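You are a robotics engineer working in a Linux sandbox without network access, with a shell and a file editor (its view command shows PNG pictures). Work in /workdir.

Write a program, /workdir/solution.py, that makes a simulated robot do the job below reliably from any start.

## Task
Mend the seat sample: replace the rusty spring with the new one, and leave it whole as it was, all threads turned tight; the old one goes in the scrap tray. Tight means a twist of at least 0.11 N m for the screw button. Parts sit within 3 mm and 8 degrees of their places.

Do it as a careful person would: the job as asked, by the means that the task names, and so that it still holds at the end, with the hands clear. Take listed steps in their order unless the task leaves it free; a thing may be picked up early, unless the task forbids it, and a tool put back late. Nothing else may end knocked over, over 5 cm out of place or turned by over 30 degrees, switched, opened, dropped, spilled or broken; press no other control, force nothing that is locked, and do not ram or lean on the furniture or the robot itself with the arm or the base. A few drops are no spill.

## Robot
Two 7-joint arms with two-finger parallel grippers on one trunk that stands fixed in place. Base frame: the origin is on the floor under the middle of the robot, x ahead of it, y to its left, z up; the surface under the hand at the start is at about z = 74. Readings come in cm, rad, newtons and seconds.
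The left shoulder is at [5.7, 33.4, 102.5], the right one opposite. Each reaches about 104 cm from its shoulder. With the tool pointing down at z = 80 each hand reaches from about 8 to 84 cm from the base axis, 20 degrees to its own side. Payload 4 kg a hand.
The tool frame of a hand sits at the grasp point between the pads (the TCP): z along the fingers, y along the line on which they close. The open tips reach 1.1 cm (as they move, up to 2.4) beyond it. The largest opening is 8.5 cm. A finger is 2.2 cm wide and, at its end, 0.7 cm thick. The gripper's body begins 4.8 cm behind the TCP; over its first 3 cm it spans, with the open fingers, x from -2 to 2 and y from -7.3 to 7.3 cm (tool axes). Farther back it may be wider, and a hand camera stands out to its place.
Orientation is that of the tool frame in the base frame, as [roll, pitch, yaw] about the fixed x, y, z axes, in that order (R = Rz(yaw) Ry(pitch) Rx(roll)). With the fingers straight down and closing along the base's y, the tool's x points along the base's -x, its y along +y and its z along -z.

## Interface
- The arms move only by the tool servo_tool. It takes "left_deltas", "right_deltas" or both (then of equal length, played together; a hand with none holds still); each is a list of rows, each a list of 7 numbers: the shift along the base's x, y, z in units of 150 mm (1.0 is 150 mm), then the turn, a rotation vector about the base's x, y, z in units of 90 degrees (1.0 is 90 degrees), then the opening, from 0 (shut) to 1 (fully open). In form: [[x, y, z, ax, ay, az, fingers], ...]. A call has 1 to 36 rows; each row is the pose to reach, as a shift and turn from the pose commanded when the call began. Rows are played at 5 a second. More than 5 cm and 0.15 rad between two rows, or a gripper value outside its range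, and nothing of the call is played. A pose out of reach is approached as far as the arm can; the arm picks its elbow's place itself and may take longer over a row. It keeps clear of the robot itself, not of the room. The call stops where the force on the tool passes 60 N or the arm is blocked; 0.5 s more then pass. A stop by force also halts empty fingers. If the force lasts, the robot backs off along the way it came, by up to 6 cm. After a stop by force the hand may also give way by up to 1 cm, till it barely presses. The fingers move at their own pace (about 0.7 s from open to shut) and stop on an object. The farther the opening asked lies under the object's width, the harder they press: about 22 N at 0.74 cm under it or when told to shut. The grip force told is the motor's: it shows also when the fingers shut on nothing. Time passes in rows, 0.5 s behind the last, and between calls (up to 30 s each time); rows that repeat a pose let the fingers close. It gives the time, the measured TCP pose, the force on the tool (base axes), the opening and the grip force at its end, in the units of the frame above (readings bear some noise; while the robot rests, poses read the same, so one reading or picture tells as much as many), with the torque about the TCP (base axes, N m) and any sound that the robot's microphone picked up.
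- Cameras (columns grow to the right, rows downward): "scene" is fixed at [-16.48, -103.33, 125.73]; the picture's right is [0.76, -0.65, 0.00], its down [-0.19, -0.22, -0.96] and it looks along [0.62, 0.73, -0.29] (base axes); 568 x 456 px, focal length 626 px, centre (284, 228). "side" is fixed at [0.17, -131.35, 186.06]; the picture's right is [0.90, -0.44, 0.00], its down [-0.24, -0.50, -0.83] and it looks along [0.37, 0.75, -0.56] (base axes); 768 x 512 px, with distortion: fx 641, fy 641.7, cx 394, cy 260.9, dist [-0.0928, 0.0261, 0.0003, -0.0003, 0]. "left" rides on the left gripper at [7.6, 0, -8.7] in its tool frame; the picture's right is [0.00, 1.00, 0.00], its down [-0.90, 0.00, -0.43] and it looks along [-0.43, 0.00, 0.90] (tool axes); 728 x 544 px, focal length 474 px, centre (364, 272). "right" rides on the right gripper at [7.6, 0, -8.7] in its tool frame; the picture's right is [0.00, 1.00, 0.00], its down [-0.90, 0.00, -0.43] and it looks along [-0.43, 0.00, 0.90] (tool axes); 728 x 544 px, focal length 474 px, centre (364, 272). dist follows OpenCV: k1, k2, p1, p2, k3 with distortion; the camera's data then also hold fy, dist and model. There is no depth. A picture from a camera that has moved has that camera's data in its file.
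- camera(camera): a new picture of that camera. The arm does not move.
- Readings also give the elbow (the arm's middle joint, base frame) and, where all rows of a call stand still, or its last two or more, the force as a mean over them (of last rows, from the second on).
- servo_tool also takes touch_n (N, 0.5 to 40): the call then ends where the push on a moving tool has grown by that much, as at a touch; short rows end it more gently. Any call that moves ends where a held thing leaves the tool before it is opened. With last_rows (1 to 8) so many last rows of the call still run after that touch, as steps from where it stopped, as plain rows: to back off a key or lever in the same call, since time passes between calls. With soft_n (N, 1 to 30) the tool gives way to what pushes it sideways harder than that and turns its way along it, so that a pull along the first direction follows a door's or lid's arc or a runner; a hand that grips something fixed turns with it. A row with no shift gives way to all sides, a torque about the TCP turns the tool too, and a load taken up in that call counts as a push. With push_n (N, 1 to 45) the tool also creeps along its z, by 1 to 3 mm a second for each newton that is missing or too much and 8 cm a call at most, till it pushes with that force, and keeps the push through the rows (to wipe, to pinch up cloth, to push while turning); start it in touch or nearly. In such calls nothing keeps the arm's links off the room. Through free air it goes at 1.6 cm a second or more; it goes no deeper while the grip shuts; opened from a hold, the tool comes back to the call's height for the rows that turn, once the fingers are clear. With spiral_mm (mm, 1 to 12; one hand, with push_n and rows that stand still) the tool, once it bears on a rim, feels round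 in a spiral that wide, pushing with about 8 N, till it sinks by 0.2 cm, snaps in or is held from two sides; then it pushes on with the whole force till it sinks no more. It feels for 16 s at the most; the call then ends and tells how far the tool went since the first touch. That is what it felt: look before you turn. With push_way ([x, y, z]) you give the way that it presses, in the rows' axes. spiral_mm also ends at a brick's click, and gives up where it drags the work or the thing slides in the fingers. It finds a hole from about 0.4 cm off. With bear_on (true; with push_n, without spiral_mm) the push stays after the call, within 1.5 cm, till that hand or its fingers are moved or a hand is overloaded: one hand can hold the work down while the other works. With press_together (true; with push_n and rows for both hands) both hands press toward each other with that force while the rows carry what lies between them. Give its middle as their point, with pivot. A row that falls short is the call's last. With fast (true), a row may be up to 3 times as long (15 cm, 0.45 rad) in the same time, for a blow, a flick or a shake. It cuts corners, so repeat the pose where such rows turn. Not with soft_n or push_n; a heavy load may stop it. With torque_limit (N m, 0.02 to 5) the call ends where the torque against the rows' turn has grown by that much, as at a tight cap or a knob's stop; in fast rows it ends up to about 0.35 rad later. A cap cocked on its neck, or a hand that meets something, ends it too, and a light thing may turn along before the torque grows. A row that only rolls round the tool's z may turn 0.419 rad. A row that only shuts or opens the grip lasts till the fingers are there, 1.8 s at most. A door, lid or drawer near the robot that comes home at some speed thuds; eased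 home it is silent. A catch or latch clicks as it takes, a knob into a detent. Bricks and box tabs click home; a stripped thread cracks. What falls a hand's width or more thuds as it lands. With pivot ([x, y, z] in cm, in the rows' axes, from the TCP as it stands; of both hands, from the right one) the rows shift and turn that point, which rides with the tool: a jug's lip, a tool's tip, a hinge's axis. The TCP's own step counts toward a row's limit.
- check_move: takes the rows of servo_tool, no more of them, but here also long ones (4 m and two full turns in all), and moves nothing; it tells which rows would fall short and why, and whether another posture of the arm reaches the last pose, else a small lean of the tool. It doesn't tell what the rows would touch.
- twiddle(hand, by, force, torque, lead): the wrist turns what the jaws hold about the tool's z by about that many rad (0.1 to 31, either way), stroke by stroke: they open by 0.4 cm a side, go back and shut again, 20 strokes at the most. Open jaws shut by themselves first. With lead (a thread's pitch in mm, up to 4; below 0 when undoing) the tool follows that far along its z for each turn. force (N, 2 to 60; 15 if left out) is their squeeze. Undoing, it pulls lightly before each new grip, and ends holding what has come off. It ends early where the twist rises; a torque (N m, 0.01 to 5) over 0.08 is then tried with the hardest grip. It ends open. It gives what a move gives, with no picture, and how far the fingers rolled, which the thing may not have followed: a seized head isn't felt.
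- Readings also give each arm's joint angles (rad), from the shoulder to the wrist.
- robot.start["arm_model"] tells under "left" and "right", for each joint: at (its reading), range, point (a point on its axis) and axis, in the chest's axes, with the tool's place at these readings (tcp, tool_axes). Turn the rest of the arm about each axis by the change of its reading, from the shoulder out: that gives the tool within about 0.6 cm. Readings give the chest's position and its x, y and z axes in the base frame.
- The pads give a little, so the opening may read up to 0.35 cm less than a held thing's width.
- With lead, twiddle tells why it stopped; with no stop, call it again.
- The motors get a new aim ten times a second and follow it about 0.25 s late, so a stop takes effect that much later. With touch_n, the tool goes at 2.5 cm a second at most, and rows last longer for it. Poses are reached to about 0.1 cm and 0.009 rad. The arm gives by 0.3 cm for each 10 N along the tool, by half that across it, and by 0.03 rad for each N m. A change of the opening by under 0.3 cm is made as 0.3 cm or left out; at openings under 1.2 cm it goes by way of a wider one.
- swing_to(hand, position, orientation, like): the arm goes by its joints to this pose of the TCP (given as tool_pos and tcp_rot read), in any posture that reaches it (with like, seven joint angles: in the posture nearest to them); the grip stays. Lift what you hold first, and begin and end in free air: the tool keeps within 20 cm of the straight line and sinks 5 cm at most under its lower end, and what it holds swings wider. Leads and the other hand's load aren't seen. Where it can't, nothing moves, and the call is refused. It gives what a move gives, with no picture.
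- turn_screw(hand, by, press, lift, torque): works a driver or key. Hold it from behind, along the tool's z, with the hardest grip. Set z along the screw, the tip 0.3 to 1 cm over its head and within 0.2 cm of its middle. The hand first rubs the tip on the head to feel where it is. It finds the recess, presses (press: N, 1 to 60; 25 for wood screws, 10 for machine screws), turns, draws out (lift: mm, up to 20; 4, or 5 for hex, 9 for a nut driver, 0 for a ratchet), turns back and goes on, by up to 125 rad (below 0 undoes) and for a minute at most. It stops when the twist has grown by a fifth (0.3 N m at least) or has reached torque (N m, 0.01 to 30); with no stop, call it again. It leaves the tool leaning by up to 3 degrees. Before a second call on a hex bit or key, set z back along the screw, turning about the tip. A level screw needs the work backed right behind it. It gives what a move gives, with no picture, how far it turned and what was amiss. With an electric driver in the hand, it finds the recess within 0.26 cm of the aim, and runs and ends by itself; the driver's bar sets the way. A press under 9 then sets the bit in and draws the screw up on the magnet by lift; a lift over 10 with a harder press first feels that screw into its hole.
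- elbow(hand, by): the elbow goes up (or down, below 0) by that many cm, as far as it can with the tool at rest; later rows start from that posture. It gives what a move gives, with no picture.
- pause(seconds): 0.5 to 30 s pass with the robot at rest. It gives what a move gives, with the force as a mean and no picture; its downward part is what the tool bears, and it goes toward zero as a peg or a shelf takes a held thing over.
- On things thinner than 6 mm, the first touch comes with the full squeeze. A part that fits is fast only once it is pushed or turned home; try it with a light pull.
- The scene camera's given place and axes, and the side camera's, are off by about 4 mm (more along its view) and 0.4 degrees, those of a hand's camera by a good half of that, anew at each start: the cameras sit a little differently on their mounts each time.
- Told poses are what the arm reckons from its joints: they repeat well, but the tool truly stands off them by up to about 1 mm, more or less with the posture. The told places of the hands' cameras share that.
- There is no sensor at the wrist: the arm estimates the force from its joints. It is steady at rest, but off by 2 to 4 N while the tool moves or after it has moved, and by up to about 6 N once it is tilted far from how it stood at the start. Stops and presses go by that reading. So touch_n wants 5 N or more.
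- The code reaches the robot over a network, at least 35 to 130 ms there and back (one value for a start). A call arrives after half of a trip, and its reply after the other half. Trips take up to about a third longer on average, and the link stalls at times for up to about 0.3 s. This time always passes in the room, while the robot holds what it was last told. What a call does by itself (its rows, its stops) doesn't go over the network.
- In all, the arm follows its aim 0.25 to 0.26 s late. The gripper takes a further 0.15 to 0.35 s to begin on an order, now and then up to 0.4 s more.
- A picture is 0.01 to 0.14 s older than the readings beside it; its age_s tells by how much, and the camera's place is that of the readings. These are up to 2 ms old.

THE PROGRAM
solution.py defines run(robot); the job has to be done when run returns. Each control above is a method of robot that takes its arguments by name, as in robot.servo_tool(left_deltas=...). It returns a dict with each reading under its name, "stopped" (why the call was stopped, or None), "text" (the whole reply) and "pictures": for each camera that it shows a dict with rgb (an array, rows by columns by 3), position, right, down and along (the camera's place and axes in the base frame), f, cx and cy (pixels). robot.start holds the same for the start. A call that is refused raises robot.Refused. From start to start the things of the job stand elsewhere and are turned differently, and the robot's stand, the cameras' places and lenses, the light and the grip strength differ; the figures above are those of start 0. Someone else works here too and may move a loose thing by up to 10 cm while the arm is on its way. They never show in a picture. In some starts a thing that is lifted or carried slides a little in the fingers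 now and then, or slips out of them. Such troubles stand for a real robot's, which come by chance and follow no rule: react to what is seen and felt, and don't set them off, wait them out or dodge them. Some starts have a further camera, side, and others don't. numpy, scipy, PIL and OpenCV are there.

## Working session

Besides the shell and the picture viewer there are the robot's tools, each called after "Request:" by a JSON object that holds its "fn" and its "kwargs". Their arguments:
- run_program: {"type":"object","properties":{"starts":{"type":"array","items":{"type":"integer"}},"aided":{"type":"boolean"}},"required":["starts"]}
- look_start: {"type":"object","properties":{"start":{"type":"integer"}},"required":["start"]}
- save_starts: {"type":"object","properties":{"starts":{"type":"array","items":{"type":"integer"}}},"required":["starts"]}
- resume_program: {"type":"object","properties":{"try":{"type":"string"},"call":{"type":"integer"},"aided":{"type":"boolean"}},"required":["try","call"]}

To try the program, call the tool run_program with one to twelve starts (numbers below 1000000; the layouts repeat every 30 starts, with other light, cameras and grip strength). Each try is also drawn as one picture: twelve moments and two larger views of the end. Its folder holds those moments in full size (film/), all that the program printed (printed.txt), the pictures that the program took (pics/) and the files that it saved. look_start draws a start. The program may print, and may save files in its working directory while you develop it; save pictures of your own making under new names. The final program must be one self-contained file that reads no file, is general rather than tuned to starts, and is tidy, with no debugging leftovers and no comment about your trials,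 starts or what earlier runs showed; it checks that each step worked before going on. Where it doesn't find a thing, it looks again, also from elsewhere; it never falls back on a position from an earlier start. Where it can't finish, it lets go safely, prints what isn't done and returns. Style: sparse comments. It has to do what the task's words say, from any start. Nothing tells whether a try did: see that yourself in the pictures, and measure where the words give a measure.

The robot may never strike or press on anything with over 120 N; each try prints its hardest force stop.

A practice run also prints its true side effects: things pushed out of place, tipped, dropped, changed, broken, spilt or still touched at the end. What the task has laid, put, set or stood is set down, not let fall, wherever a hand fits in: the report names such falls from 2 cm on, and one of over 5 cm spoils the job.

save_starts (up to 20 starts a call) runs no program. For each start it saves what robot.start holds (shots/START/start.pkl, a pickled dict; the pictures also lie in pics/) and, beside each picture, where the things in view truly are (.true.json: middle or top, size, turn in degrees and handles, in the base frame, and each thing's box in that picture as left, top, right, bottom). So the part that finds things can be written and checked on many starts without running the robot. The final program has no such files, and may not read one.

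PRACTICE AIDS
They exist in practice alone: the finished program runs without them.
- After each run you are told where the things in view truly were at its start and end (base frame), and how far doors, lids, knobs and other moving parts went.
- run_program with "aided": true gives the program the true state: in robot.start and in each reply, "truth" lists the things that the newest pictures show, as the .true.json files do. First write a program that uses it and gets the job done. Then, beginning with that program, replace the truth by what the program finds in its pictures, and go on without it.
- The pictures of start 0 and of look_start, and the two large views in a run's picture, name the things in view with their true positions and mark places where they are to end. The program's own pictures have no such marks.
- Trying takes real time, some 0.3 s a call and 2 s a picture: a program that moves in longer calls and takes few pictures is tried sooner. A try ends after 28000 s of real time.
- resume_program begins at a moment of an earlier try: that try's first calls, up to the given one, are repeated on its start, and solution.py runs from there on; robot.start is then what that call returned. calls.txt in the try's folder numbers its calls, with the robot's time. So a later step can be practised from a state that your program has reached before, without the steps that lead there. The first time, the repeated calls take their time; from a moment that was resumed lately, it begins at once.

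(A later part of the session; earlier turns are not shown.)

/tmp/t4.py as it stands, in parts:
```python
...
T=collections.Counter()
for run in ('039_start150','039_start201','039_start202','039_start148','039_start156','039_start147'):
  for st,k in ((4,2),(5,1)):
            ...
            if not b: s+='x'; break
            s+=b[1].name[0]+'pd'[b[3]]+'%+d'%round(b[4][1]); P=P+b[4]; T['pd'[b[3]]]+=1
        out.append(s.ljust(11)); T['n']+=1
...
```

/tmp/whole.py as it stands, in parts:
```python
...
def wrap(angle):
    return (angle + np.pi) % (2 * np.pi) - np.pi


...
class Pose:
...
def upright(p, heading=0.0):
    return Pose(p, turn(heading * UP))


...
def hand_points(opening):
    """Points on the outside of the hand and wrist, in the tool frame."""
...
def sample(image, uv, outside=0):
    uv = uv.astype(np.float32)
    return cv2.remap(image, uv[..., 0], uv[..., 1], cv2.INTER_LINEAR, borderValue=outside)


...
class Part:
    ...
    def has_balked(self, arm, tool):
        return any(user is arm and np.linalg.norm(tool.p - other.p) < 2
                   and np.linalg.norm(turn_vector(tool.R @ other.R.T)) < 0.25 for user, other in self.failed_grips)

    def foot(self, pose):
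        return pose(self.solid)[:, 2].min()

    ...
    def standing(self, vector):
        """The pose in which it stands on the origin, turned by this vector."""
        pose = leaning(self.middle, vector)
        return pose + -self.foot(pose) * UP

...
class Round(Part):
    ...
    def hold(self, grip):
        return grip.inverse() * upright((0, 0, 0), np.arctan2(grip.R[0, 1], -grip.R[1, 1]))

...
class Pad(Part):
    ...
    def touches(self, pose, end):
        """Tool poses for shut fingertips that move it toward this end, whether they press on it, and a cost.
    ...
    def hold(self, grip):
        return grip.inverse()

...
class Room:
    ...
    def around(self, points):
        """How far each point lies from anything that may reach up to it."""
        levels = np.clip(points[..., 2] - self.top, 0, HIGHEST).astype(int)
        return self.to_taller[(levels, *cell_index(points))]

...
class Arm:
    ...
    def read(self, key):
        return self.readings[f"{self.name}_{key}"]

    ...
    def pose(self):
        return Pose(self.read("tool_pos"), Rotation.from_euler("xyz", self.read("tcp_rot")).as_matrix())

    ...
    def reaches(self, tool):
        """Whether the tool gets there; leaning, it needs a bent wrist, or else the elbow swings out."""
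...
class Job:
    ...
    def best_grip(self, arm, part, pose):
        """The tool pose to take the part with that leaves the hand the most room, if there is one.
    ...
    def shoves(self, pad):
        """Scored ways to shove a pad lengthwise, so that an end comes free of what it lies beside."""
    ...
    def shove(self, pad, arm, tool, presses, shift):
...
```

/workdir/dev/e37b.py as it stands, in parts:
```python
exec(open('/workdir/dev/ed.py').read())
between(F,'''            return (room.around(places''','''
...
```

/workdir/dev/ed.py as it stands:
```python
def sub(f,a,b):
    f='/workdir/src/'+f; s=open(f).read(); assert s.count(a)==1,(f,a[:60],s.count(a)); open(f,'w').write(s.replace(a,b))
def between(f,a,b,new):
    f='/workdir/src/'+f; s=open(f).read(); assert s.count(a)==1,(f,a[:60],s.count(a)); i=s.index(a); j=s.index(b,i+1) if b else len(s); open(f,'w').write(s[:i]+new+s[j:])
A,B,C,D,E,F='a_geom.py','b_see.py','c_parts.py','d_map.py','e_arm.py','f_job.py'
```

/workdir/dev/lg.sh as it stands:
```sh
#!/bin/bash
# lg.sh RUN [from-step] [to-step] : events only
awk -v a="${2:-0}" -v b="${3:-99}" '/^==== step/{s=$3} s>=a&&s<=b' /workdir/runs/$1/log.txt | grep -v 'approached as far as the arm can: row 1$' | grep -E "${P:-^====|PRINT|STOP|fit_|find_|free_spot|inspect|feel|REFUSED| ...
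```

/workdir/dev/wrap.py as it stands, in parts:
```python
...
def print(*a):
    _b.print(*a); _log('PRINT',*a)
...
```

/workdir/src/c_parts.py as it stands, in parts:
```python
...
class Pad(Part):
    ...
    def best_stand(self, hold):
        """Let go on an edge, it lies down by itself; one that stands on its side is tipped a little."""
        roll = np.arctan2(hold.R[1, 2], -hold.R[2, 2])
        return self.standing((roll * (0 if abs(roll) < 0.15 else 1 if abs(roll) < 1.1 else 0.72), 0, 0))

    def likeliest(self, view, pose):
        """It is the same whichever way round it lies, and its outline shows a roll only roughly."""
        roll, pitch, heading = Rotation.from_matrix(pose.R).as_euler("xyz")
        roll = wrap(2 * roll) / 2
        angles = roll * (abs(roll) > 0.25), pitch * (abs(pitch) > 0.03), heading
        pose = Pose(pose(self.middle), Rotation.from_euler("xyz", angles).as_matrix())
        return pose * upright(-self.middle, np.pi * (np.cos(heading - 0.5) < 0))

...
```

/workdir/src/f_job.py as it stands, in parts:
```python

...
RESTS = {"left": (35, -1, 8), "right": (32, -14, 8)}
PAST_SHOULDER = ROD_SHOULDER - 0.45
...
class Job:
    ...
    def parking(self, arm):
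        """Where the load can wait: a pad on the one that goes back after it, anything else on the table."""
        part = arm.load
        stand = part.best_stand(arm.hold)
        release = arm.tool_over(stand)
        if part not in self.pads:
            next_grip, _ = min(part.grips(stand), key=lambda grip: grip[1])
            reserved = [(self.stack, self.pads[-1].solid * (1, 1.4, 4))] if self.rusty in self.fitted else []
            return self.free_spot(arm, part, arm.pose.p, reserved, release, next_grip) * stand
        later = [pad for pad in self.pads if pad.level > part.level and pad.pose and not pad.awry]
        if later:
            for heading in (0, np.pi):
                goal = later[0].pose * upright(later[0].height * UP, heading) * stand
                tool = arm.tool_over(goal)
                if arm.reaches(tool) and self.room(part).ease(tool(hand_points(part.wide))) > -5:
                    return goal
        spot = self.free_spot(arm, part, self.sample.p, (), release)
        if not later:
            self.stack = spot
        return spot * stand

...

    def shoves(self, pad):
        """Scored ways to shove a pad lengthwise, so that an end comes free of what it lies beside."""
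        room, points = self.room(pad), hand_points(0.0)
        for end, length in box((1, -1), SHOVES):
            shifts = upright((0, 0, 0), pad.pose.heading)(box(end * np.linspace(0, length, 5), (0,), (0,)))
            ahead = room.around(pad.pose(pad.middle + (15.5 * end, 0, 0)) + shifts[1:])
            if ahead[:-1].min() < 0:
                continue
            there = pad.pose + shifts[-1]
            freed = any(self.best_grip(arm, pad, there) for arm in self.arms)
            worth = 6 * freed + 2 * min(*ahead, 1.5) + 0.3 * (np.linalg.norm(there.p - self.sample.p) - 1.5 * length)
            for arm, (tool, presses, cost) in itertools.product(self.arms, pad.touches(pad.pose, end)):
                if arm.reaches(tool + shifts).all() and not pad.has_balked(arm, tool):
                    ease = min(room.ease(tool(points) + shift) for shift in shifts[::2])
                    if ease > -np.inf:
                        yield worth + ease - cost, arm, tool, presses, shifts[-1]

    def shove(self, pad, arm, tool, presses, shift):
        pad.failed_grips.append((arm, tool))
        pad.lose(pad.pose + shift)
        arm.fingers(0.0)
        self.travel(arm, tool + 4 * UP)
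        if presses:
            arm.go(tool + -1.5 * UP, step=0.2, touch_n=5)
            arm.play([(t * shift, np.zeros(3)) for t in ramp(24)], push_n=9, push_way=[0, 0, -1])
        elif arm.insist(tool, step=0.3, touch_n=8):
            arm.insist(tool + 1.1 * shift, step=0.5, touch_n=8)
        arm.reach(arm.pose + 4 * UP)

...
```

Request:
{"fn": "run_program", "kwargs": {"starts": [201,207,122,128,147,127,150,148,156,202,203,154], "aided": true}}

```text
start 201: the program ran to its end; ended at 809 s after 463 calls; force stops 0; side effects: none; picture: runs/040_start201/film.png
truly, at the start (base frame, cm): frame block middle [55.5, 21.3, 77.9], turned -90.0 degrees; frame block middle [55.5, -4.3, 77.9], turned -90.0 degrees; seat slat middle [55.5, 8.5, 80.1], turned -90.0 degrees; spring middle [55.5, 16.6, 83.2], turned -90.0 degrees; spring middle [45.2, 27.6, 77.0], turned 2.0 degrees; spring middle [55.5, 5.8, 83.2], turned -90.0 degrees; spring middle [55.5, 0.4, 83.2], turned -90.0 degrees; edge foam block middle [55.5, 21.3, 83.2], turned -90.0 degrees; edge foam block middle [55.5, -4.3, 83.2], turned -90.0 degrees; felt pad middle [55.5, 8.5, 86.8], turned -90.0 degrees; firm foam pad middle [55.5, 8.5, 88.3], turned -90.0 degrees; soft foam pad middle [55.5, 8.5, 90.0], turned -90.0 degrees; cover pad middle [55.5, 8.5, 91.7], turned -90.0 degrees; screw button middle [55.5, 21.3, 93.4], turned -90.0 degrees; screw button middle [55.5, -4.3, 93.4], turned -90.0 degrees; rusty spring middle [55.5, 11.2, 83.2], turned -90.0 degrees
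truly, at the end (base frame, cm): frame block middle [55.5, 21.3, 77.9], turned -90.0 degrees; frame block middle [55.5, -4.3, 77.9], turned -90.0 degrees; seat slat middle [55.5, 8.5, 80.1], turned -90.0 degrees; spring middle [55.5, 16.6, 83.2], turned -90.0 degrees; spring middle [45.2, 27.6, 77.0], turned 2.0 degrees; spring middle [55.5, 5.8, 83.2], turned -90.0 degrees; spring middle [55.5, 0.4, 83.2], turned -90.0 degrees; edge foam block middle [55.5, 21.3, 83.2], turned -90.0 degrees; edge foam block middle [55.5, -4.3, 83.2], turned -90.0 degrees; felt pad middle [55.5, 8.5, 86.8], turned -90.0 degrees; firm foam pad middle [55.5, 8.5, 88.3], turned -90.0 degrees; soft foam pad middle [46.8, 8.1, 74.8], turned -92.0 degrees; cover pad middle [67.0, 33.0, 74.9], turned 165.0 degrees; screw button middle [68.0, 21.1, 74.9], turned -60.0 degrees; screw button middle [56.0, -18.0, 74.9], turned -45.0 degrees; rusty spring middle [55.5, 11.2, 83.2], turned -90.0 degrees
Trying to take off the soft foam pad: the soft foam pad is not in the hand
Trying to take off the soft foam pad: the soft foam pad lies where no hand can take it
Trying to take off the soft foam pad: the soft foam pad lies where no hand can take it
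Trying to take off the soft foam pad: the soft foam pad lies where no hand can take it
Trying to take off the soft foam pad: the soft foam pad lies where no hand can take it
Trying to take off the soft foam pad: the soft foam pad lies where no hand can take it
Trying to take off the soft foam pad: the soft foam pad lies where no hand can take it
Trying to take off the soft foam pad: the soft foam pad lies where no hand can take it
GAVE UP take off the soft foam pad

start 207: the program ran to its end; ended at 1330 s after 760 calls; force stops 0; side effects: none; picture: runs/040_start207/film.png
truly, at the start (base frame, cm): frame block middle [55.5, 26.3, 77.9], turned -90.0 degrees; frame block middle [55.5, 0.7, 77.9], turned -90.0 degrees; seat slat middle [55.5, 13.5, 80.1], turned -90.0 degrees; spring middle [55.5, 21.6, 83.2], turned -90.0 degrees; spring middle [54.4, 40.6, 77.0], turned 4.0 degrees; spring middle [55.5, 10.8, 83.2], turned -90.0 degrees; spring middle [55.5, 5.4, 83.2], turned -90.0 degrees; edge foam block middle [55.5, 26.3, 83.2], turned -90.0 degrees; edge foam block middle [55.5, 0.7, 83.2], turned -90.0 degrees; felt pad middle [55.5, 13.5, 86.8], turned -90.0 degrees; firm foam pad middle [55.5, 13.5, 88.3], turned -90.0 degrees; soft foam pad middle [55.5, 13.5, 90.0], turned -90.0 degrees; cover pad middle [55.5, 13.5, 91.7], turned -90.0 degrees; screw button middle [55.5, 26.3, 93.4], turned -90.0 degrees; screw button middle [55.5, 0.7, 93.4], turned -90.0 degrees; rusty spring middle [55.5, 16.2, 83.2], turned -90.0 degrees
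truly, at the end (base frame, cm): frame block middle [55.5, 26.3, 77.9], turned -90.0 degrees; frame block middle [55.5, 0.7, 77.9], turned -90.0 degrees; seat slat middle [55.5, 13.5, 80.1], turned -90.0 degrees; spring middle [55.5, 21.6, 83.2], turned -90.0 degrees; spring middle [54.5, 43.5, 77.0], turned -21.0 degrees; spring middle [55.5, 10.8, 83.2], turned -90.0 degrees; spring middle [55.5, 5.4, 83.2], turned -90.0 degrees; edge foam block middle [55.5, 26.3, 83.2], turned -90.0 degrees; edge foam block middle [55.5, 0.7, 83.2], turned -90.0 degrees; felt pad middle [41.5, 14.0, 79.8], turned -89.0 degrees; firm foam pad middle [41.5, 14.0, 78.3], turned -89.0 degrees; soft foam pad middle [41.5, 14.0, 76.6], turned -89.0 degrees; cover pad middle [41.6, 14.0, 74.9], turned -90.0 degrees; screw button middle [42.8, 41.6, 74.9], turned 30.0 degrees; screw button middle [70.0, 18.0, 74.9], turned -11.0 degrees; rusty spring middle [55.5, 16.2, 83.2], turned -90.0 degrees
Trying to take off the soft foam pad: the soft foam pad is not in the hand
Trying to take off the soft foam pad: the soft foam pad is not in the hand
Trying to take off the firm foam pad: the firm foam pad is not in the hand
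Trying to take off the felt pad: the felt pad is not in the hand
Trying to take off the felt pad: the felt pad is not in the hand

start 122: the program ran to its end; ended at 1422 s after 831 calls; force stops 0; side effects: none; picture: runs/040_start122/film.png
truly, at the start (base frame, cm): frame block middle [55.5, 26.3, 77.9], turned -90.0 degrees; frame block middle [55.5, 0.7, 77.9], turned -90.0 degrees; seat slat middle [55.5, 13.5, 80.1], turned -90.0 degrees; spring middle [55.5, 21.6, 83.2], turned -90.0 degrees; spring middle [40.5, 35.1, 77.0], turned 51.0 degrees; spring middle [55.5, 10.8, 83.2], turned -90.0 degrees; spring middle [55.5, 5.4, 83.2], turned -90.0 degrees; edge foam block middle [55.5, 26.3, 83.2], turned -90.0 degrees; edge foam block middle [55.5, 0.7, 83.2], turned -90.0 degrees; felt pad middle [55.5, 13.5, 86.8], turned -90.0 degrees; firm foam pad middle [55.5, 13.5, 88.3], turned -90.0 degrees; soft foam pad middle [55.5, 13.5, 90.0], turned -90.0 degrees; cover pad middle [55.5, 13.5, 91.7], turned -90.0 degrees; screw button middle [55.5, 26.3, 93.4], turned -90.0 degrees; screw button middle [55.5, 0.7, 93.4], turned -90.0 degrees; rusty spring middle [55.5, 16.2, 83.2], turned -90.0 degrees
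truly, at the end (base frame, cm): frame block middle [55.5, 26.3, 77.9], turned -90.0 degrees; frame block middle [55.5, 0.7, 77.9], turned -90.0 degrees; seat slat middle [55.5, 13.5, 80.1], turned -90.0 degrees; spring middle [55.5, 21.6, 83.2], turned -90.0 degrees; spring middle [40.4, 39.5, 77.0], turned 58.0 degrees; spring middle [55.5, 10.8, 83.2], turned -90.0 degrees; spring middle [55.5, 5.4, 83.2], turned -90.0 degrees; edge foam block middle [55.5, 26.3, 83.2], turned -90.0 degrees; edge foam block middle [55.5, 0.7, 83.2], turned -90.0 degrees; felt pad middle [41.3, 22.4, 79.8], turned -88.0 degrees; firm foam pad middle [41.2, 22.2, 78.3], turned 92.0 degrees; soft foam pad middle [41.3, 22.2, 76.6], turned -88.0 degrees; cover pad middle [41.8, 22.4, 74.9], turned -88.0 degrees; screw button middle [55.0, 39.0, 74.9], turned -6.0 degrees; screw button middle [55.9, -12.0, 74.9], turned 50.0 degrees; rusty spring middle [55.5, 16.2, 83.2], turned -90.0 degrees
Trying to take off the soft foam pad: the soft foam pad is not in the hand
Trying to take off the firm foam pad: the firm foam pad is not in the hand
Trying to take off the firm foam pad: the firm foam pad is not where it was put
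Trying to take off the felt pad: the felt pad is not in the hand
Trying to take off the felt pad: the felt pad is not in the hand

start 128: the program ran to its end; ended at 1171 s after 676 calls; force stops 0; side effects: none; picture: runs/040_start128/film.png
truly, at the start (base frame, cm): frame block middle [55.5, 26.3, 77.9], turned -90.0 degrees; frame block middle [55.5, 0.7, 77.9], turned -90.0 degrees; seat slat middle [55.5, 13.5, 80.1], turned -90.0 degrees; spring middle [55.5, 21.6, 83.2], turned -90.0 degrees; spring middle [43.5, 40.0, 77.0], turned 77.0 degrees; spring middle [55.5, 10.8, 83.2], turned -90.0 degrees; spring middle [55.5, 5.4, 83.2], turned -90.0 degrees; edge foam block middle [55.5, 26.3, 83.2], turned -90.0 degrees; edge foam block middle [55.5, 0.7, 83.2], turned -90.0 degrees; felt pad middle [55.5, 13.5, 86.8], turned -90.0 degrees; firm foam pad middle [55.5, 13.5, 88.3], turned -90.0 degrees; soft foam pad middle [55.5, 13.5, 90.0], turned -90.0 degrees; cover pad middle [55.5, 13.5, 91.7], turned -90.0 degrees; screw button middle [55.5, 26.3, 93.4], turned -90.0 degrees; screw button middle [55.5, 0.7, 93.4], turned -90.0 degrees; rusty spring middle [55.5, 16.2, 83.2], turned -90.0 degrees
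truly, at the end (base frame, cm): frame block middle [55.5, 26.3, 77.9], turned -90.0 degrees; frame block middle [55.5, 0.7, 77.9], turned -90.0 degrees; seat slat middle [55.5, 13.5, 80.1], turned -90.0 degrees; spring middle [55.5, 21.6, 83.2], turned -90.0 degrees; spring middle [43.5, 40.0, 77.0], turned 77.0 degrees; spring middle [55.5, 10.8, 83.2], turned -90.0 degrees; spring middle [55.5, 5.4, 83.2], turned -90.0 degrees; edge foam block middle [55.5, 26.3, 83.2], turned -90.0 degrees; edge foam block middle [55.5, 0.7, 83.2], turned -90.0 degrees; felt pad middle [42.1, 14.2, 79.8], turned -90.0 degrees; firm foam pad middle [42.1, 14.2, 78.3], turned 90.0 degrees; soft foam pad middle [42.1, 14.0, 76.6], turned -90.0 degrees; cover pad middle [41.9, 14.0, 74.9], turned -90.0 degrees; screw button middle [52.9, 39.1, 74.9], turned -6.0 degrees; screw button middle [72.6, 16.3, 74.9], turned -3.0 degrees; rusty spring middle [55.5, 16.2, 83.2], turned -90.0 degrees
Trying to take off the soft foam pad: the soft foam pad is not in the hand
Trying to take off the firm foam pad: the firm foam pad is not in the hand
Trying to take off the felt pad: the felt pad is not in the hand

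start 147: the program ran to its end; ended at 1198 s after 716 calls; force stops 0; side effects: none; picture: runs/040_start147/film.png
truly, at the start (base frame, cm): frame block middle [55.5, 26.3, 77.9], turned -90.0 degrees; frame block middle [55.5, 0.7, 77.9], turned -90.0 degrees; seat slat middle [55.5, 13.5, 80.1], turned -90.0 degrees; spring middle [55.5, 21.6, 83.2], turned -90.0 degrees; spring middle [54.4, 40.6, 77.0], turned 4.0 degrees; spring middle [55.5, 10.8, 83.2], turned -90.0 degrees; spring middle [55.5, 5.4, 83.2], turned -90.0 degrees; edge foam block middle [55.5, 26.3, 83.2], turned -90.0 degrees; edge foam block middle [55.5, 0.7, 83.2], turned -90.0 degrees; felt pad middle [55.5, 13.5, 86.8], turned -90.0 degrees; firm foam pad middle [55.5, 13.5, 88.3], turned -90.0 degrees; soft foam pad middle [55.5, 13.5, 90.0], turned -90.0 degrees; cover pad middle [55.5, 13.5, 91.7], turned -90.0 degrees; screw button middle [55.5, 26.3, 93.4], turned -90.0 degrees; screw button middle [55.5, 0.7, 93.4], turned -90.0 degrees; rusty spring middle [55.5, 16.2, 83.2], turned -90.0 degrees
truly, at the end (base frame, cm): frame block middle [55.5, 26.3, 77.9], turned -90.0 degrees; frame block middle [55.4, 0.7, 77.9], turned -90.0 degrees; seat slat middle [55.4, 13.5, 80.1], turned -90.0 degrees; spring middle [55.4, 21.6, 83.2], turned -90.0 degrees; spring middle [54.4, 40.6, 77.0], turned 4.0 degrees; spring middle [55.4, 10.8, 83.2], turned -90.0 degrees; spring middle [55.4, 5.4, 83.2], turned -90.0 degrees; edge foam block middle [55.5, 26.4, 83.2], turned -90.0 degrees; edge foam block middle [55.2, 0.7, 83.2], turned -90.0 degrees; felt pad middle [41.3, 14.6, 79.8], turned -90.0 degrees; firm foam pad middle [41.3, 14.5, 78.3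], turned -91.0 degrees; soft foam pad middle [41.2, 14.4, 76.6], turned -90.0 degrees; cover pad middle [41.6, 14.1, 74.9], turned -90.0 degrees; screw button middle [71.0, 23.0, 74.9], turned -6.0 degrees; screw button middle [57.0, -14.9, 74.9], turned -40.0 degrees; rusty spring middle [55.4, 16.2, 83.2], turned -90.0 degrees
Trying to take off the soft foam pad: the soft foam pad is not in the hand
Trying to take off the firm foam pad: the firm foam pad sticks on the rods and slips in the fingers
Trying to take off the firm foam pad: the firm foam pad is not in the hand
Trying to take off the felt pad: the felt pad is not in the hand

start 127: the program ran to its end; ended at 1223 s after 734 calls; force stops 0; side effects: none; picture: runs/040_start127/film.png
truly, at the start (base frame, cm): frame block middle [55.5, 31.3, 77.9], turned -90.0 degrees; frame block middle [55.5, 5.7, 77.9], turned -90.0 degrees; seat slat middle [55.5, 18.5, 80.1], turned -90.0 degrees; spring middle [55.5, 26.6, 83.2], turned -90.0 degrees; spring middle [57.6, 46.0, 77.0], turned 149.0 degrees; spring middle [55.5, 15.8, 83.2], turned -90.0 degrees; spring middle [55.5, 10.4, 83.2], turned -90.0 degrees; edge foam block middle [55.5, 31.3, 83.2], turned -90.0 degrees; edge foam block middle [55.5, 5.7, 83.2], turned -90.0 degrees; felt pad middle [55.5, 18.5, 86.8], turned -90.0 degrees; firm foam pad middle [55.5, 18.5, 88.3], turned -90.0 degrees; soft foam pad middle [55.5, 18.5, 90.0], turned -90.0 degrees; cover pad middle [55.5, 18.5, 91.7], turned -90.0 degrees; screw button middle [55.5, 31.3, 93.4], turned -90.0 degrees; screw button middle [55.5, 5.7, 93.4], turned -90.0 degrees; rusty spring middle [55.5, 21.2, 83.2], turned -90.0 degrees
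truly, at the end (base frame, cm): frame block middle [55.5, 31.3, 77.9], turned -90.0 degrees; frame block middle [55.5, 5.7, 77.9], turned -90.0 degrees; seat slat middle [55.5, 18.5, 80.1], turned -90.0 degrees; spring middle [55.5, 26.6, 83.2], turned -90.0 degrees; spring middle [57.6, 46.0, 77.0], turned 149.0 degrees; spring middle [55.5, 15.8, 83.2], turned -90.0 degrees; spring middle [55.5, 10.4, 83.2], turned -90.0 degrees; edge foam block middle [55.5, 31.3, 83.2], turned -90.0 degrees; edge foam block middle [55.6, 5.7, 83.2], turned -90.0 degrees; felt pad middle [42.0, 19.2, 79.8], turned -90.0 degrees; firm foam pad middle [42.1, 19.0, 78.3], turned -90.0 degrees; soft foam pad middle [42.0, 19.1, 76.6], turned -90.0 degrees; cover pad middle [42.0, 19.2, 74.9], turned -90.0 degrees; screw button middle [46.9, 44.0, 74.9], turned -11.0 degrees; screw button middle [57.0, -10.0, 74.9], turned -15.0 degrees; rusty spring middle [55.5, 21.2, 83.2], turned -90.0 degrees
Trying to take off the soft foam pad: the soft foam pad is not in the hand
Trying to take off the firm foam pad: the firm foam pad is not in the hand
Trying to take off the firm foam pad: the firm foam pad is not in the hand
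Trying to take off the felt pad: the felt pad is not in the hand
Trying to take off the felt pad: the felt pad is not in the hand

start 150: the program ran to its end; ended at 1142 s after 665 calls; force stops 0; side effects: none; picture: runs/040_start150/film.png
truly, at the start (base frame, cm): frame block middle [60.5, 21.3, 77.9], turned -90.0 degrees; frame block middle [60.5, -4.3, 77.9], turned -90.0 degrees; seat slat middle [60.5, 8.5, 80.1], turned -90.0 degrees; spring middle [60.5, 16.6, 83.2], turned -90.0 degrees; spring middle [58.0, 32.7, 77.0], turned 35.0 degrees; spring middle [60.5, 5.8, 83.2], turned -90.0 degrees; spring middle [60.5, 0.4, 83.2], turned -90.0 degrees; edge foam block middle [60.5, 21.3, 83.2], turned -90.0 degrees; edge foam block middle [60.5, -4.3, 83.2], turned -90.0 degrees; felt pad middle [60.5, 8.5, 86.8], turned -90.0 degrees; firm foam pad middle [60.5, 8.5, 88.3], turned -90.0 degrees; soft foam pad middle [60.5, 8.5, 90.0], turned -90.0 degrees; cover pad middle [60.5, 8.5, 91.7], turned -90.0 degrees; screw button middle [60.5, 21.3, 93.4], turned -90.0 degrees; screw button middle [60.5, -4.3, 93.4], turned -90.0 degrees; rusty spring middle [60.5, 11.2, 83.2], turned -90.0 degrees
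truly, at the end (base frame, cm): frame block middle [60.5, 21.3, 77.9], turned -90.0 degrees; frame block middle [60.5, -4.3, 77.9], turned -90.0 degrees; seat slat middle [60.5, 8.5, 80.1], turned -90.0 degrees; spring middle [60.5, 16.6, 83.2], turned -90.0 degrees; spring middle [58.0, 32.7, 77.0], turned 35.0 degrees; spring middle [60.5, 5.8, 83.2], turned -90.0 degrees; spring middle [60.5, 0.4, 83.2], turned -90.0 degrees; edge foam block middle [60.5, 21.3, 83.2], turned -90.0 degrees; edge foam block middle [60.4, -4.3, 83.2], turned -90.0 degrees; felt pad middle [46.9, 9.1, 79.8], turned -90.0 degrees; firm foam pad middle [46.8, 9.0, 78.3], turned -90.0 degrees; soft foam pad middle [46.9, 9.0, 76.6], turned -90.0 degrees; cover pad middle [46.8, 9.0, 74.9], turned -90.0 degrees; screw button middle [61.0, -16.9, 74.9], turned -83.0 degrees; rusty spring middle [60.5, 11.2, 83.2], turned -90.0 degrees; scrap tray top [48.5, -18.5, 74.4], turned -90.0 degrees
Trying to take off the soft foam pad: the soft foam pad is not in the hand
Trying to take off the firm foam pad: the firm foam pad is not in the hand
Trying to take off the felt pad: the felt pad is not in the hand

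start 148: the program ran to its end; ended at 1264 s after 695 calls; force stops 0; side effects: scrap tray was pushed out of place; picture: runs/040_start148/film.png
truly, at the start (base frame, cm): frame block middle [60.5, 31.3, 77.9], turned -90.0 degrees; frame block middle [60.5, 5.7, 77.9], turned -90.0 degrees; seat slat middle [60.5, 18.5, 80.1], turned -90.0 degrees; spring middle [60.5, 26.6, 83.2], turned -90.0 degrees; spring middle [52.0, 41.1, 77.0], turned -50.0 degrees; spring middle [60.5, 15.8, 83.2], turned -90.0 degrees; spring middle [60.5, 10.4, 83.2], turned -90.0 degrees; edge foam block middle [60.5, 31.3, 83.2], turned -90.0 degrees; edge foam block middle [60.5, 5.7, 83.2], turned -90.0 degrees; felt pad middle [60.5, 18.5, 86.8], turned -90.0 degrees; firm foam pad middle [60.5, 18.5, 88.3], turned -90.0 degrees; soft foam pad middle [60.5, 18.5, 90.0], turned -90.0 degrees; cover pad middle [60.5, 18.5, 91.7], turned -90.0 degrees; screw button middle [60.5, 31.3, 93.4], turned -90.0 degrees; screw button middle [60.5, 5.7, 93.4], turned -90.0 degrees; rusty spring middle [60.5, 21.2, 83.2], turned -90.0 degrees
truly, at the end (base frame, cm): frame block middle [60.5, 31.3, 77.9], turned -90.0 degrees; frame block middle [60.5, 5.7, 77.9], turned -90.0 degrees; seat slat middle [60.5, 18.5, 80.1], turned -90.0 degrees; spring middle [60.5, 26.6, 83.2], turned -90.0 degrees; spring middle [52.0, 41.1, 77.0], turned -50.0 degrees; spring middle [60.5, 15.8, 83.2], turned -90.0 degrees; spring middle [60.5, 10.4, 83.2], turned -90.0 degrees; edge foam block middle [60.5, 31.3, 83.2], turned -90.0 degrees; edge foam block middle [60.5, 5.7, 83.2], turned -90.0 degrees; felt pad middle [46.4, 17.6, 79.8], turned -90.0 degrees; firm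 foam pad middle [46.4, 17.5, 78.3], turned -90.0 degrees; soft foam pad middle [46.4, 17.8, 76.6], turned 89.0 degrees; cover pad middle [46.5, 17.7, 74.9], turned -90.0 degrees; screw button middle [44.9, 48.0, 74.9], turned -50.0 degrees; screw button middle [60.9, -7.0, 74.9], turned 33.0 degrees; rusty spring middle [60.5, 21.2, 83.2], turned -90.0 degrees
Trying to take off the soft foam pad: the soft foam pad is not in the hand
Trying to take off the firm foam pad: the firm foam pad is not in the hand
Trying to take off the felt pad: the felt pad is not in the hand

start 156: the program ran to its end; ended at 1145 s after 661 calls; force stops 0; side effects: none; picture: runs/040_start156/film.png
truly, at the start (base frame, cm): frame block middle [65.5, 31.3, 77.9], turned -90.0 degrees; frame block middle [65.5, 5.7, 77.9], turned -90.0 degrees; seat slat middle [65.5, 18.5, 80.1], turned -90.0 degrees; spring middle [65.5, 26.6, 83.2], turned -90.0 degrees; spring middle [76.0, 30.4, 77.0], turned 16.0 degrees; spring middle [65.5, 15.8, 83.2], turned -90.0 degrees; spring middle [65.5, 10.4, 83.2], turned -90.0 degrees; edge foam block middle [65.5, 31.3, 83.2], turned -90.0 degrees; edge foam block middle [65.5, 5.7, 83.2], turned -90.0 degrees; felt pad middle [65.5, 18.5, 86.8], turned -90.0 degrees; firm foam pad middle [65.5, 18.5, 88.3], turned -90.0 degrees; soft foam pad middle [65.5, 18.5, 90.0], turned -90.0 degrees; cover pad middle [65.5, 18.5, 91.7], turned -90.0 degrees; screw button middle [65.5, 31.3, 93.4], turned -90.0 degrees; screw button middle [65.5, 5.7, 93.4], turned -90.0 degrees; rusty spring middle [65.5, 21.2, 83.2], turned -90.0 degrees
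truly, at the end (base frame, cm): frame block middle [65.5, 31.3, 77.9], turned -90.0 degrees; frame block middle [65.5, 5.7, 77.9], turned -90.0 degrees; seat slat middle [65.5, 18.5, 80.1], turned -90.0 degrees; spring middle [65.5, 26.6, 83.2], turned -90.0 degrees; spring middle [76.0, 30.4, 77.0], turned 16.0 degrees; spring middle [65.5, 15.8, 83.2], turned -90.0 degrees; spring middle [65.5, 10.4, 83.2], turned -90.0 degrees; edge foam block middle [65.5, 31.3, 83.2], turned -90.0 degrees; edge foam block middle [65.5, 5.7, 83.2], turned -90.0 degrees; felt pad middle [52.0, 19.1, 79.8], turned -90.0 degrees; firm foam pad middle [51.9, 19.0, 78.3], turned -89.0 degrees; soft foam pad middle [51.7, 18.9, 76.6], turned 91.0 degrees; cover pad middle [51.8, 19.0, 74.9], turned -90.0 degrees; screw button middle [48.9, 49.0, 74.9], turned -11.0 degrees; screw button middle [50.0, 41.0, 74.9], turned -19.0 degrees; rusty spring middle [65.5, 21.2, 83.2], turned -90.0 degrees
Trying to take off the soft foam pad: the soft foam pad is not in the hand
Trying to take off the firm foam pad: the firm foam pad is not in the hand
Trying to take off the felt pad: the felt pad is not in the hand

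start 202: the program ran to its end; ended at 1527 s after 851 calls; force stops 0; side effects: none; picture: runs/040_start202/film.png
truly, at the start (base frame, cm): frame block middle [60.5, 26.3, 77.9], turned -90.0 degrees; frame block middle [60.5, 0.7, 77.9], turned -90.0 degrees; seat slat middle [60.5, 13.5, 80.1], turned -90.0 degrees; spring middle [60.5, 21.6, 83.2], turned -90.0 degrees; spring middle [47.4, 21.3, 77.0], turned 26.0 degrees; spring middle [60.5, 10.8, 83.2], turned -90.0 degrees; spring middle [60.5, 5.4, 83.2], turned -90.0 degrees; edge foam block middle [60.5, 26.3, 83.2], turned -90.0 degrees; edge foam block middle [60.5, 0.7, 83.2], turned -90.0 degrees; felt pad middle [60.5, 13.5, 86.8], turned -90.0 degrees; firm foam pad middle [60.5, 13.5, 88.3], turned -90.0 degrees; soft foam pad middle [60.5, 13.5, 90.0], turned -90.0 degrees; cover pad middle [60.5, 13.5, 91.7], turned -90.0 degrees; screw button middle [60.5, 26.3, 93.4], turned -90.0 degrees; screw button middle [60.5, 0.7, 93.4], turned -90.0 degrees; rusty spring middle [60.5, 16.2, 83.2], turned -90.0 degrees
truly, at the end (base frame, cm): frame block middle [60.5, 26.3, 77.9], turned -90.0 degrees; frame block middle [60.5, 0.7, 77.9], turned -90.0 degrees; seat slat middle [60.5, 13.5, 80.1], turned -90.0 degrees; spring middle [60.5, 21.6, 83.2], turned -90.0 degrees; spring middle [46.2, 21.7, 77.0], turned 34.0 degrees; spring middle [60.5, 10.8, 83.2], turned -90.0 degrees; spring middle [60.5, 5.4, 83.2], turned -90.0 degrees; edge foam block middle [60.5, 26.3, 83.2], turned -90.0 degrees; edge foam block middle [60.5, 0.7, 83.2], turned -90.0 degrees; felt pad middle [72.8, 34.3, 76.4], turned -75.0 degrees; firm foam pad middle [73.0, 34.2, 74.9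], turned -75.0 degrees; soft foam pad middle [69.0, -21.1, 74.8], turned -75.0 degrees; cover pad middle [48.6, 41.3, 74.9], turned -123.0 degrees; screw button middle [46.0, 12.3, 74.9], turned -35.0 degrees; screw button middle [47.6, 1.4, 74.9], turned -12.0 degrees; rusty spring middle [60.5, 16.2, 83.2], turned -90.0 degrees
Trying to take off the soft foam pad: the soft foam pad is not in the hand
Trying to take off the firm foam pad: the firm foam pad is not in the hand
Trying to take off the felt pad: the felt pad is not in the hand
Trying to take off the felt pad: the felt pad is not in the hand
Trying to take off the felt pad: the felt pad is not in the hand
Trying to take off the felt pad: the felt pad is not in the hand
Trying to take off the felt pad: the felt pad is not in the hand
Trying to take off the felt pad: the felt pad is not in the hand

start 203: the program ran to its end; ended at 1927 s after 1135 calls; force stops 0; side effects: seat felt on the floor; picture: runs/040_start203/film.png
truly, at the start (base frame, cm): frame block middle [60.5, 21.3, 77.9], turned -90.0 degrees; frame block middle [60.5, -4.3, 77.9], turned -90.0 degrees; seat slat middle [60.5, 8.5, 80.1], turned -90.0 degrees; spring middle [60.5, 16.6, 83.2], turned -90.0 degrees; spring middle [57.8, 35.0, 77.0], turned 144.0 degrees; spring middle [60.5, 5.8, 83.2], turned -90.0 degrees; spring middle [60.5, 0.4, 83.2], turned -90.0 degrees; edge foam block middle [60.5, 21.3, 83.2], turned -90.0 degrees; edge foam block middle [60.5, -4.3, 83.2], turned -90.0 degrees; felt pad middle [60.5, 8.5, 86.8], turned -90.0 degrees; firm foam pad middle [60.5, 8.5, 88.3], turned -90.0 degrees; soft foam pad middle [60.5, 8.5, 90.0], turned -90.0 degrees; cover pad middle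 [60.5, 8.5, 91.7], turned -90.0 degrees; screw button middle [60.5, 21.3, 93.4], turned -90.0 degrees; screw button middle [60.5, -4.3, 93.4], turned -90.0 degrees; rusty spring middle [60.5, 11.2, 83.2], turned -90.0 degrees
truly, at the end (base frame, cm): frame block middle [60.5, 21.3, 77.9], turned -90.0 degrees; frame block middle [60.5, -4.3, 77.9], turned -90.0 degrees; seat slat middle [60.4, 8.5, 80.1], turned -90.0 degrees; spring middle [60.4, 16.6, 83.2], turned -90.0 degrees; spring middle [57.8, 35.0, 77.0], turned 144.0 degrees; spring middle [60.4, 5.8, 83.2], turned -90.0 degrees; spring middle [60.4, 0.4, 83.2], turned -90.0 degrees; edge foam block middle [60.5, 21.3, 83.2], turned -90.0 degrees; edge foam block middle [60.5, -4.3, 83.2], turned -90.0 degrees; felt pad middle [26.4, 10.6, 0.6], turned -89.0 degrees; firm foam pad middle [46.3, 9.5, 78.3], turned -90.0 degrees; soft foam pad middle [46.4, 9.4, 76.6], turned -90.0 degrees; cover pad middle [47.0, 9.0, 74.9], turned -90.0 degrees; screw button middle [74.7, 30.0, 74.9], turned -36.0 degrees; screw button middle [63.0, -20.0, 74.9], turned -71.0 degrees; rusty spring middle [60.4, 11.2, 83.2], turned -89.0 degrees
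Trying to take off the soft foam pad: the soft foam pad is not in the hand
Trying to take off the soft foam pad: the soft foam pad is not in the hand
Trying to take off the soft foam pad: the soft foam pad is not in the hand
Trying to take off the soft foam pad: the soft foam pad is not in the hand
Trying to take off the soft foam pad: the soft foam pad is not in the hand
Trying to take off the soft foam pad: the soft foam pad is not in the hand
Trying to take off the soft foam pad: the soft foam pad is not in the hand
Trying to take off the firm foam pad: the firm foam pad is not in the hand
Trying to take off the felt pad: the felt pad is not in the hand
Trying to take off the felt pad: the felt pad is not in the hand
Trying to take off the felt pad: the felt pad is not in the hand
Trying to take off the felt pad: the felt pad is not in the hand
Trying to take off the felt pad: the felt pad has got away
CUT SHORT

start 154: the program ran to its end; ended at 1291 s after 753 calls; force stops 0; side effects: none; picture: runs/040_start154/film.png
truly, at the start (base frame, cm): frame block middle [60.5, 21.3, 77.9], turned -90.0 degrees; frame block middle [60.5, -4.3, 77.9], turned -90.0 degrees; seat slat middle [60.5, 8.5, 80.1], turned -90.0 degrees; spring middle [60.5, 16.6, 83.2], turned -90.0 degrees; spring middle [53.8, 34.9, 77.0], turned -165.0 degrees; spring middle [60.5, 5.8, 83.2], turned -90.0 degrees; spring middle [60.5, 0.4, 83.2], turned -90.0 degrees; edge foam block middle [60.5, 21.3, 83.2], turned -90.0 degrees; edge foam block middle [60.5, -4.3, 83.2], turned -90.0 degrees; felt pad middle [60.5, 8.5, 86.8], turned -90.0 degrees; firm foam pad middle [60.5, 8.5, 88.3], turned -90.0 degrees; soft foam pad middle [60.5, 8.5, 90.0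], turned -90.0 degrees; cover pad middle [60.5, 8.5, 91.7], turned -90.0 degrees; screw button middle [60.5, 21.3, 93.4], turned -90.0 degrees; screw button middle [60.5, -4.3, 93.4], turned -90.0 degrees; rusty spring middle [60.5, 11.2, 83.2], turned -90.0 degrees
truly, at the end (base frame, cm): frame block middle [60.5, 21.3, 77.9], turned -90.0 degrees; frame block middle [60.5, -4.3, 77.9], turned -90.0 degrees; seat slat middle [60.5, 8.5, 80.1], turned -90.0 degrees; spring middle [60.5, 16.6, 83.2], turned -90.0 degrees; spring middle [53.8, 34.9, 77.0], turned -165.0 degrees; spring middle [60.5, 5.8, 83.2], turned -90.0 degrees; spring middle [60.5, 0.4, 83.2], turned -90.0 degrees; edge foam block middle [60.5, 21.3, 83.2], turned -90.0 degrees; edge foam block middle [60.5, -4.3, 83.2], turned -90.0 degrees; felt pad middle [46.8, 8.9, 79.8], turned -90.0 degrees; firm foam pad middle [46.8, 9.1, 78.3], turned -90.0 degrees; soft foam pad middle [46.8, 9.2, 76.6], turned -90.0 degrees; cover pad middle [46.8, 9.1, 74.9], turned -90.0 degrees; screw button middle [61.0, -17.0, 74.9], turned -43.0 degrees; rusty spring middle [60.5, 11.2, 83.2], turned -90.0 degrees; scrap tray top [48.5, -18.5, 74.4], turned -90.0 degrees
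Trying to take off the soft foam pad: the soft foam pad is not in the hand
Trying to take off the firm foam pad: the firm foam pad is not in the hand
Trying to take off the felt pad: the felt pad is not in the hand
Trying to take off the felt pad: the felt pad is not in the hand
```

```bash
cd /workdir; cp -r src dev/src_040; python3 dev/elb.py 040 | head -7 | sed 's/np.float64//g' | cut -c1-70; cat runs/040_*/log.txt | grep -c "leant on"; f(){ echo "== $1 $2"; P='PRINT|take_stock|best_grip.*lean|parking' W=150 bash dev/lg.sh 040_start$1 $2 $2 | sed 's/ fitted=False//; s/ awry=True//; s/     take_stock [a-z ]*pad/ts/; s/PRINT //; s/Trying to [a-z ]*: the [a-z]* [a-z]* *p*a*d*/!/; s/     best_grip [a-z ]*pad/  g/;s/     parking [a-z ]*pad/  park/' | awk '/^  g/{g=$0;next} /^SHOVE/{g=""} {if(g)print g; g=""; print}' | head -$3; }; f 148 4 12; f 203 4 14; f 203 6 18; f 202 6 16
```

```text
(55.5, 8.5) closest [(31.5, (-0.5), '040_start201', '241'), (31.5, (-0
(55.5, 13.5) closest [(30.5, (-0.6), '040_start207', '217'), (30.5, (-
(55.5, 18.5) closest [(30.5, (-0.9), '040_start127', '180'), (30.5, (-
(60.5, 8.5) closest [(30.5, (-0.5), '040_start150', '216'), (30.5, (-0
(60.5, 13.5) closest [(30.5, (-0.7), '040_start202', '232'), (30.5, (-
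(60.5, 18.5) closest [(30.5, (-0.9), '040_start148', '234'), (29.5, (-
(65.5, 18.5) closest [(28.5, (-0.9), '040_start156', '145'), (27.5, (-
0
== 148 4
DROP soft foam pad -7.0
! is not in the hand
ts [50.67 18.06 76.78] rel=[-0. 10.  3.] tilt=89 h=90
SHOVE left push [50.7 34.7 78.3] [ 0.  0. -1.] [ -0. -12.   0.]
ts [51.21  5.32 76.99] rel=[-13.   9.   3.] tilt=89 h=92
  g left [-8.    1.13  0.81] lean=0.00 h=1.6
  park [47.75 17.9  78.26] h=-90.15 tilt=64.28 awkward=True
ts [50.68 17.58 76.1 ] rel=[-1. 10.  2.] tilt=34 h=90
SHOVE left push [50.7 34.2 77.7] [ 0.  0. -1.] [ -0. -12.   0.]
ts [52.15  4.98 75.91] rel=[-14.   8.   2.] tilt=21 h=90
  g left [-11.     0.1    2.18] lean=0.30 h=1.6
  park [46.95 17.85 75.82] h=89.69 tilt=0.00 awkward=True
== 203 4
DROP soft foam pad 7.5
! is not in the hand
ts [72.52  8.78 76.59] rel=[  0. -12.   3.] tilt=59 h=86
  g left [ 0.   -0.96  1.39] lean=0.00 h=1.5
! is not in the hand
ts [72.48  8.82 76.54] rel=[  0. -12.   3.] tilt=57 h=85
  g left [ 4.   -0.94  1.4 ] lean=0.00 h=1.5
! is not in the hand
ts [72.6   8.73 76.63] rel=[  0. -12.   3.] tilt=60 h=85
  g left [ 4.   -0.55  1.4 ] lean=0.30 h=1.5
! is not in the hand
ts [72.59  8.72 76.81] rel=[  0. -12.   3.] tilt=58 h=85
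  g left [ 8.   -0.95  1.39] lean=0.00 h=1.5
! is not in the hand
== 203 6
DROP felt pad 6.9
!is not in the hand
ts [71.56  8.91 76.67] rel=[  0. -11.   3.] tilt=59 h=92
  g left [ 0.   -0.89  1.13] lean=0.00 h=1.6
!is not in the hand
ts [71.65  8.8  76.59] rel=[  0. -11.   3.] tilt=59 h=91
  g left [ 4.   -0.89  1.13] lean=0.00 h=1.6
!is not in the hand
ts [71.92  8.87 76.15] rel=[  0. -11.   2.] tilt=59 h=91
  g left [ 0.   -0.44  1.09] lean=0.30 h=1.6
!is not in the hand
ts [71.01  8.81 76.45] rel=[  0. -11.   3.] tilt=90 h=90
  g left [-4.    1.13  0.6 ] lean=0.00 h=1.6
  park [45.74  9.51 81.59] h=89.72 tilt=64.75 awkward=True
!has got away
CUT SHORT
== 202 6
DROP felt pad -6.1
!is not in the hand
ts [50.65 12.11 76.66] rel=[-1. 10.  3.] tilt=56 h=86
  g left [-4.    0.8   1.15] lean=0.00 h=1.5
!is not in the hand
ts [50.67 12.09 76.68] rel=[-1. 10.  3.] tilt=54 h=86
  g left [-8.    0.76  1.16] lean=0.00 h=1.5
!is not in the hand
ts [50.48 12.12 76.57] rel=[-1. 10.  3.] tilt=55 h=86
  g right [-4.    0.79  1.15] lean=0.00 h=1.5
!is not in the hand
ts [50.3  12.09 77.  ] rel=[-1. 10.  3.] tilt=57 h=86
  g left [0.   0.84 1.15] lean=0.00 h=1.5
!is not in the hand
ts [50.59 12.16 76.5 ] rel=[-1. 10.  3.] tilt=52 h=86
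  g right [-8.    0.71  1.16] lean=0.00 h=1.5
```

```bash
cd /workdir; python3 - <<'EOF'
import re,glob,collections
C=collections.Counter()
for f in glob.glob('runs/0[34]*_start*/log.txt'):
    T={}
    for l in open(f):
        m=re.match(r'\s+T (.* pad) \(.*\) \S+ (\d+) ',l)
        if m: T[m[1]]=int(m[2])
        m=re.match(r'\s+take_stock (.* pad) .* tilt=(\d+)',l)
        if m and m[1] in T:
            t=min(T[m[1]],180-T[m[1]]); e=int(m[2])
            if e>=35 or t>=35: C[e//5*5,t//10*10]+=1
for e in sorted({k[0] for k in C}): print('est',e,{t:n for (a,t),n in sorted(C.items()) if a==e})
EOF
```

```text
est 30 {30: 3}
est 35 {20: 4, 30: 13, 40: 1}
est 40 {30: 2, 40: 8}
est 45 {20: 1, 40: 9, 50: 2}
est 50 {30: 3, 50: 8}
est 55 {30: 2, 50: 11, 60: 1}
est 60 {60: 3}
est 65 {60: 1}
est 70 {70: 2}
est 75 {70: 1, 90: 2}
est 80 {90: 1}
est 85 {90: 43}
est 90 {20: 1, 90: 37}
```

```bash
cd /workdir; cat > /tmp/e5.py <<'EOF'
exec(open('/workdir/dev/ed.py').read())
between(C,'        """Let go on an edge, it lies down by itself;','        pose = Pose(pose(self.middle), Rotation.from_euler("xyz", angles)','''        """Let go on an edge, it lies down by itself; one that stands on its side is tipped, and falls that way."""
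        roll = np.arctan2(hold.R[1, 2], -hold.R[2, 2])
        if abs(roll) > 1.1:
            return self.standing((0.72 * roll, 0, 0)) + (0, -np.copysign(2, roll), 0)
        return self.standing((roll * (abs(roll) > 0.15), 0, 0))

    def likeliest(self, view, pose):
        """It is the same whichever way round it lies, and its outline shows a roll only roughly.
        One that leans steeply counts as standing on its side, as the fingers will set it so."""
        roll, pitch, heading = Rotation.from_matrix(pose.R).as_euler("xyz")
        roll = wrap(2 * roll) / 2
        roll = np.copysign(np.pi / 2, roll) if abs(roll) > 0.85 else roll * (abs(roll) > 0.25)
        angles = roll, pitch * (abs(pitch) > 0.03), heading
''')
sub(F,"        if later:\n            for heading in (0, np.pi):","        if later and stand.tilt < 0.65:\n            for heading in (0, np.pi):")
sub(F,'"""Where the load can wait: a pad on the one that goes back after it, anything else on the table."""','"""Where the load can wait: a level pad on the one that goes back after it, anything else on the table."""')
between(F,"    def shoves(self, pad):","    def shove(self, pad, arm",'''    def shoves(self, pad):
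        """Scored ways to shove a pad, so that an end comes free of what it lies beside."""
        room, points = self.room(pad), hand_points(0.0)
        frame = upright(np.r_[pad.pose(pad.middle)[:2], pad.foot(pad.pose) + 1.3], pad.pose.heading)
        for end, (along, across) in itertools.product((1, -1), SHOVES):
            shifts = np.outer(np.linspace(0, 1, 31), frame.R @ (end * along, across, 0))
            ahead = room.around(frame((15.5 * end, 0, 0) if along else (13.3 * end, 0.8 * across, 0)) + shifts)
            if ahead[:-5].min() < 0:
                continue
            there = pad.pose + shifts[-1]
            worth = (6 * any(self.best_grip(arm, pad, there) for arm in self.arms) + 2 * min(*ahead[8:], 1.5)
                     + 0.3 * np.linalg.norm(there.p - self.sample.p) - 0.45 * along - abs(across))
            for arm, (tool, presses, cost) in itertools.product(self.arms, pad.touches(pad.pose, end)):
                if (along or presses) and arm.reaches(tool + shifts).all() and not pad.has_balked(arm, tool):
                    ease = min(room.ease(tool(points) + shift) for shift in shifts[::15])
                    if ease > -np.inf:
                        yield worth + ease - cost, arm, tool, presses, shifts[-1]

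''')
sub(F,"CRUISE, PEEK, STRIDE, SHOVES, TRIES = 25.5, 10.0, 0.9, (6.0, 9.0, 12.0), 8\n","CRUISE, PEEK, STRIDE, TRIES = 25.5, 10.0, 0.9, 8\nSHOVES = [(6, 0), (9, 0), (12, 0), (0, 4), (0, -4)]\n")
EOF
python3 /tmp/e5.py; sed -i "s/'%+d'%round(b\[4\]\[1\])/('%+d'%round(b[4][1]) if abs(b[4][1])>1 else 's')/; s/039_start/040_start/g" /tmp/t4.py; python3 /tmp/t4.py
```

```text
start150 4 [61.  9.] [47.  9.] lp+6L       ld+6L       lp+6L       lp+6L       ld-12L      lp-9R       ld+9L       rdsL        1.2
start150 5 [61.  9.] [47.  9.] lp+6L       ld+6L       lp+6L       lp+6L       ld-12L      lp-6R       ld+9L       ldsL        1.2
start201 4 [56.  9.] [67. 33.] L           ldsL        ldsL        ldsL        ld-12L      lp-6L       lp-6R       ld+6L       0.8
start202 4 [60. 13.] [50. 39.] R           ld-6L       lp+6rdsL    lp+6L       ld-12L      lp-6R       lp-6R       rdsL        1.2
start202 5 [60. 13.] [50. 39.] R           ld-6L       lp+6L       lp+6L       rp+12L      ld+6L       ld+6L       ld+6L       0.7
start148 4 [61. 19.] [47. 18.] x           x           x           ld-9L       ld-12L      lp-6L       ldsL        rd-6L       1.1
start148 5 [61. 18.] [47. 18.] x           x           x           rp+6rd-6rp+6 ld-12L      lp-6L       ldsL        rd-6L       1.1
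start156 4 [66. 18.] [52. 19.] rp+6L       ld+6L       lp+6L       rp+6L       ld-12L      x           x           x           0.7
start156 5 [66. 18.] [52. 19.] rp+6L       ld+6L       ld+6L       rp+6L       rp+12L      x           x           x           0.7
start147 4 [55. 14.] [42. 14.] lp+6L       lp+6L       lp+6L       ld-9L       ld-12L      lp-6L       ldsL        lp-6L       1.2
start147 5 [55. 14.] [42. 14.] x           x           lp+6L       ld-9L       lp+6ldsL    lp-6L       ld+6L       lp-6L       1.6
Counter({'n': 88, 'ok': 73, 'd': 39, 'p': 36})
```

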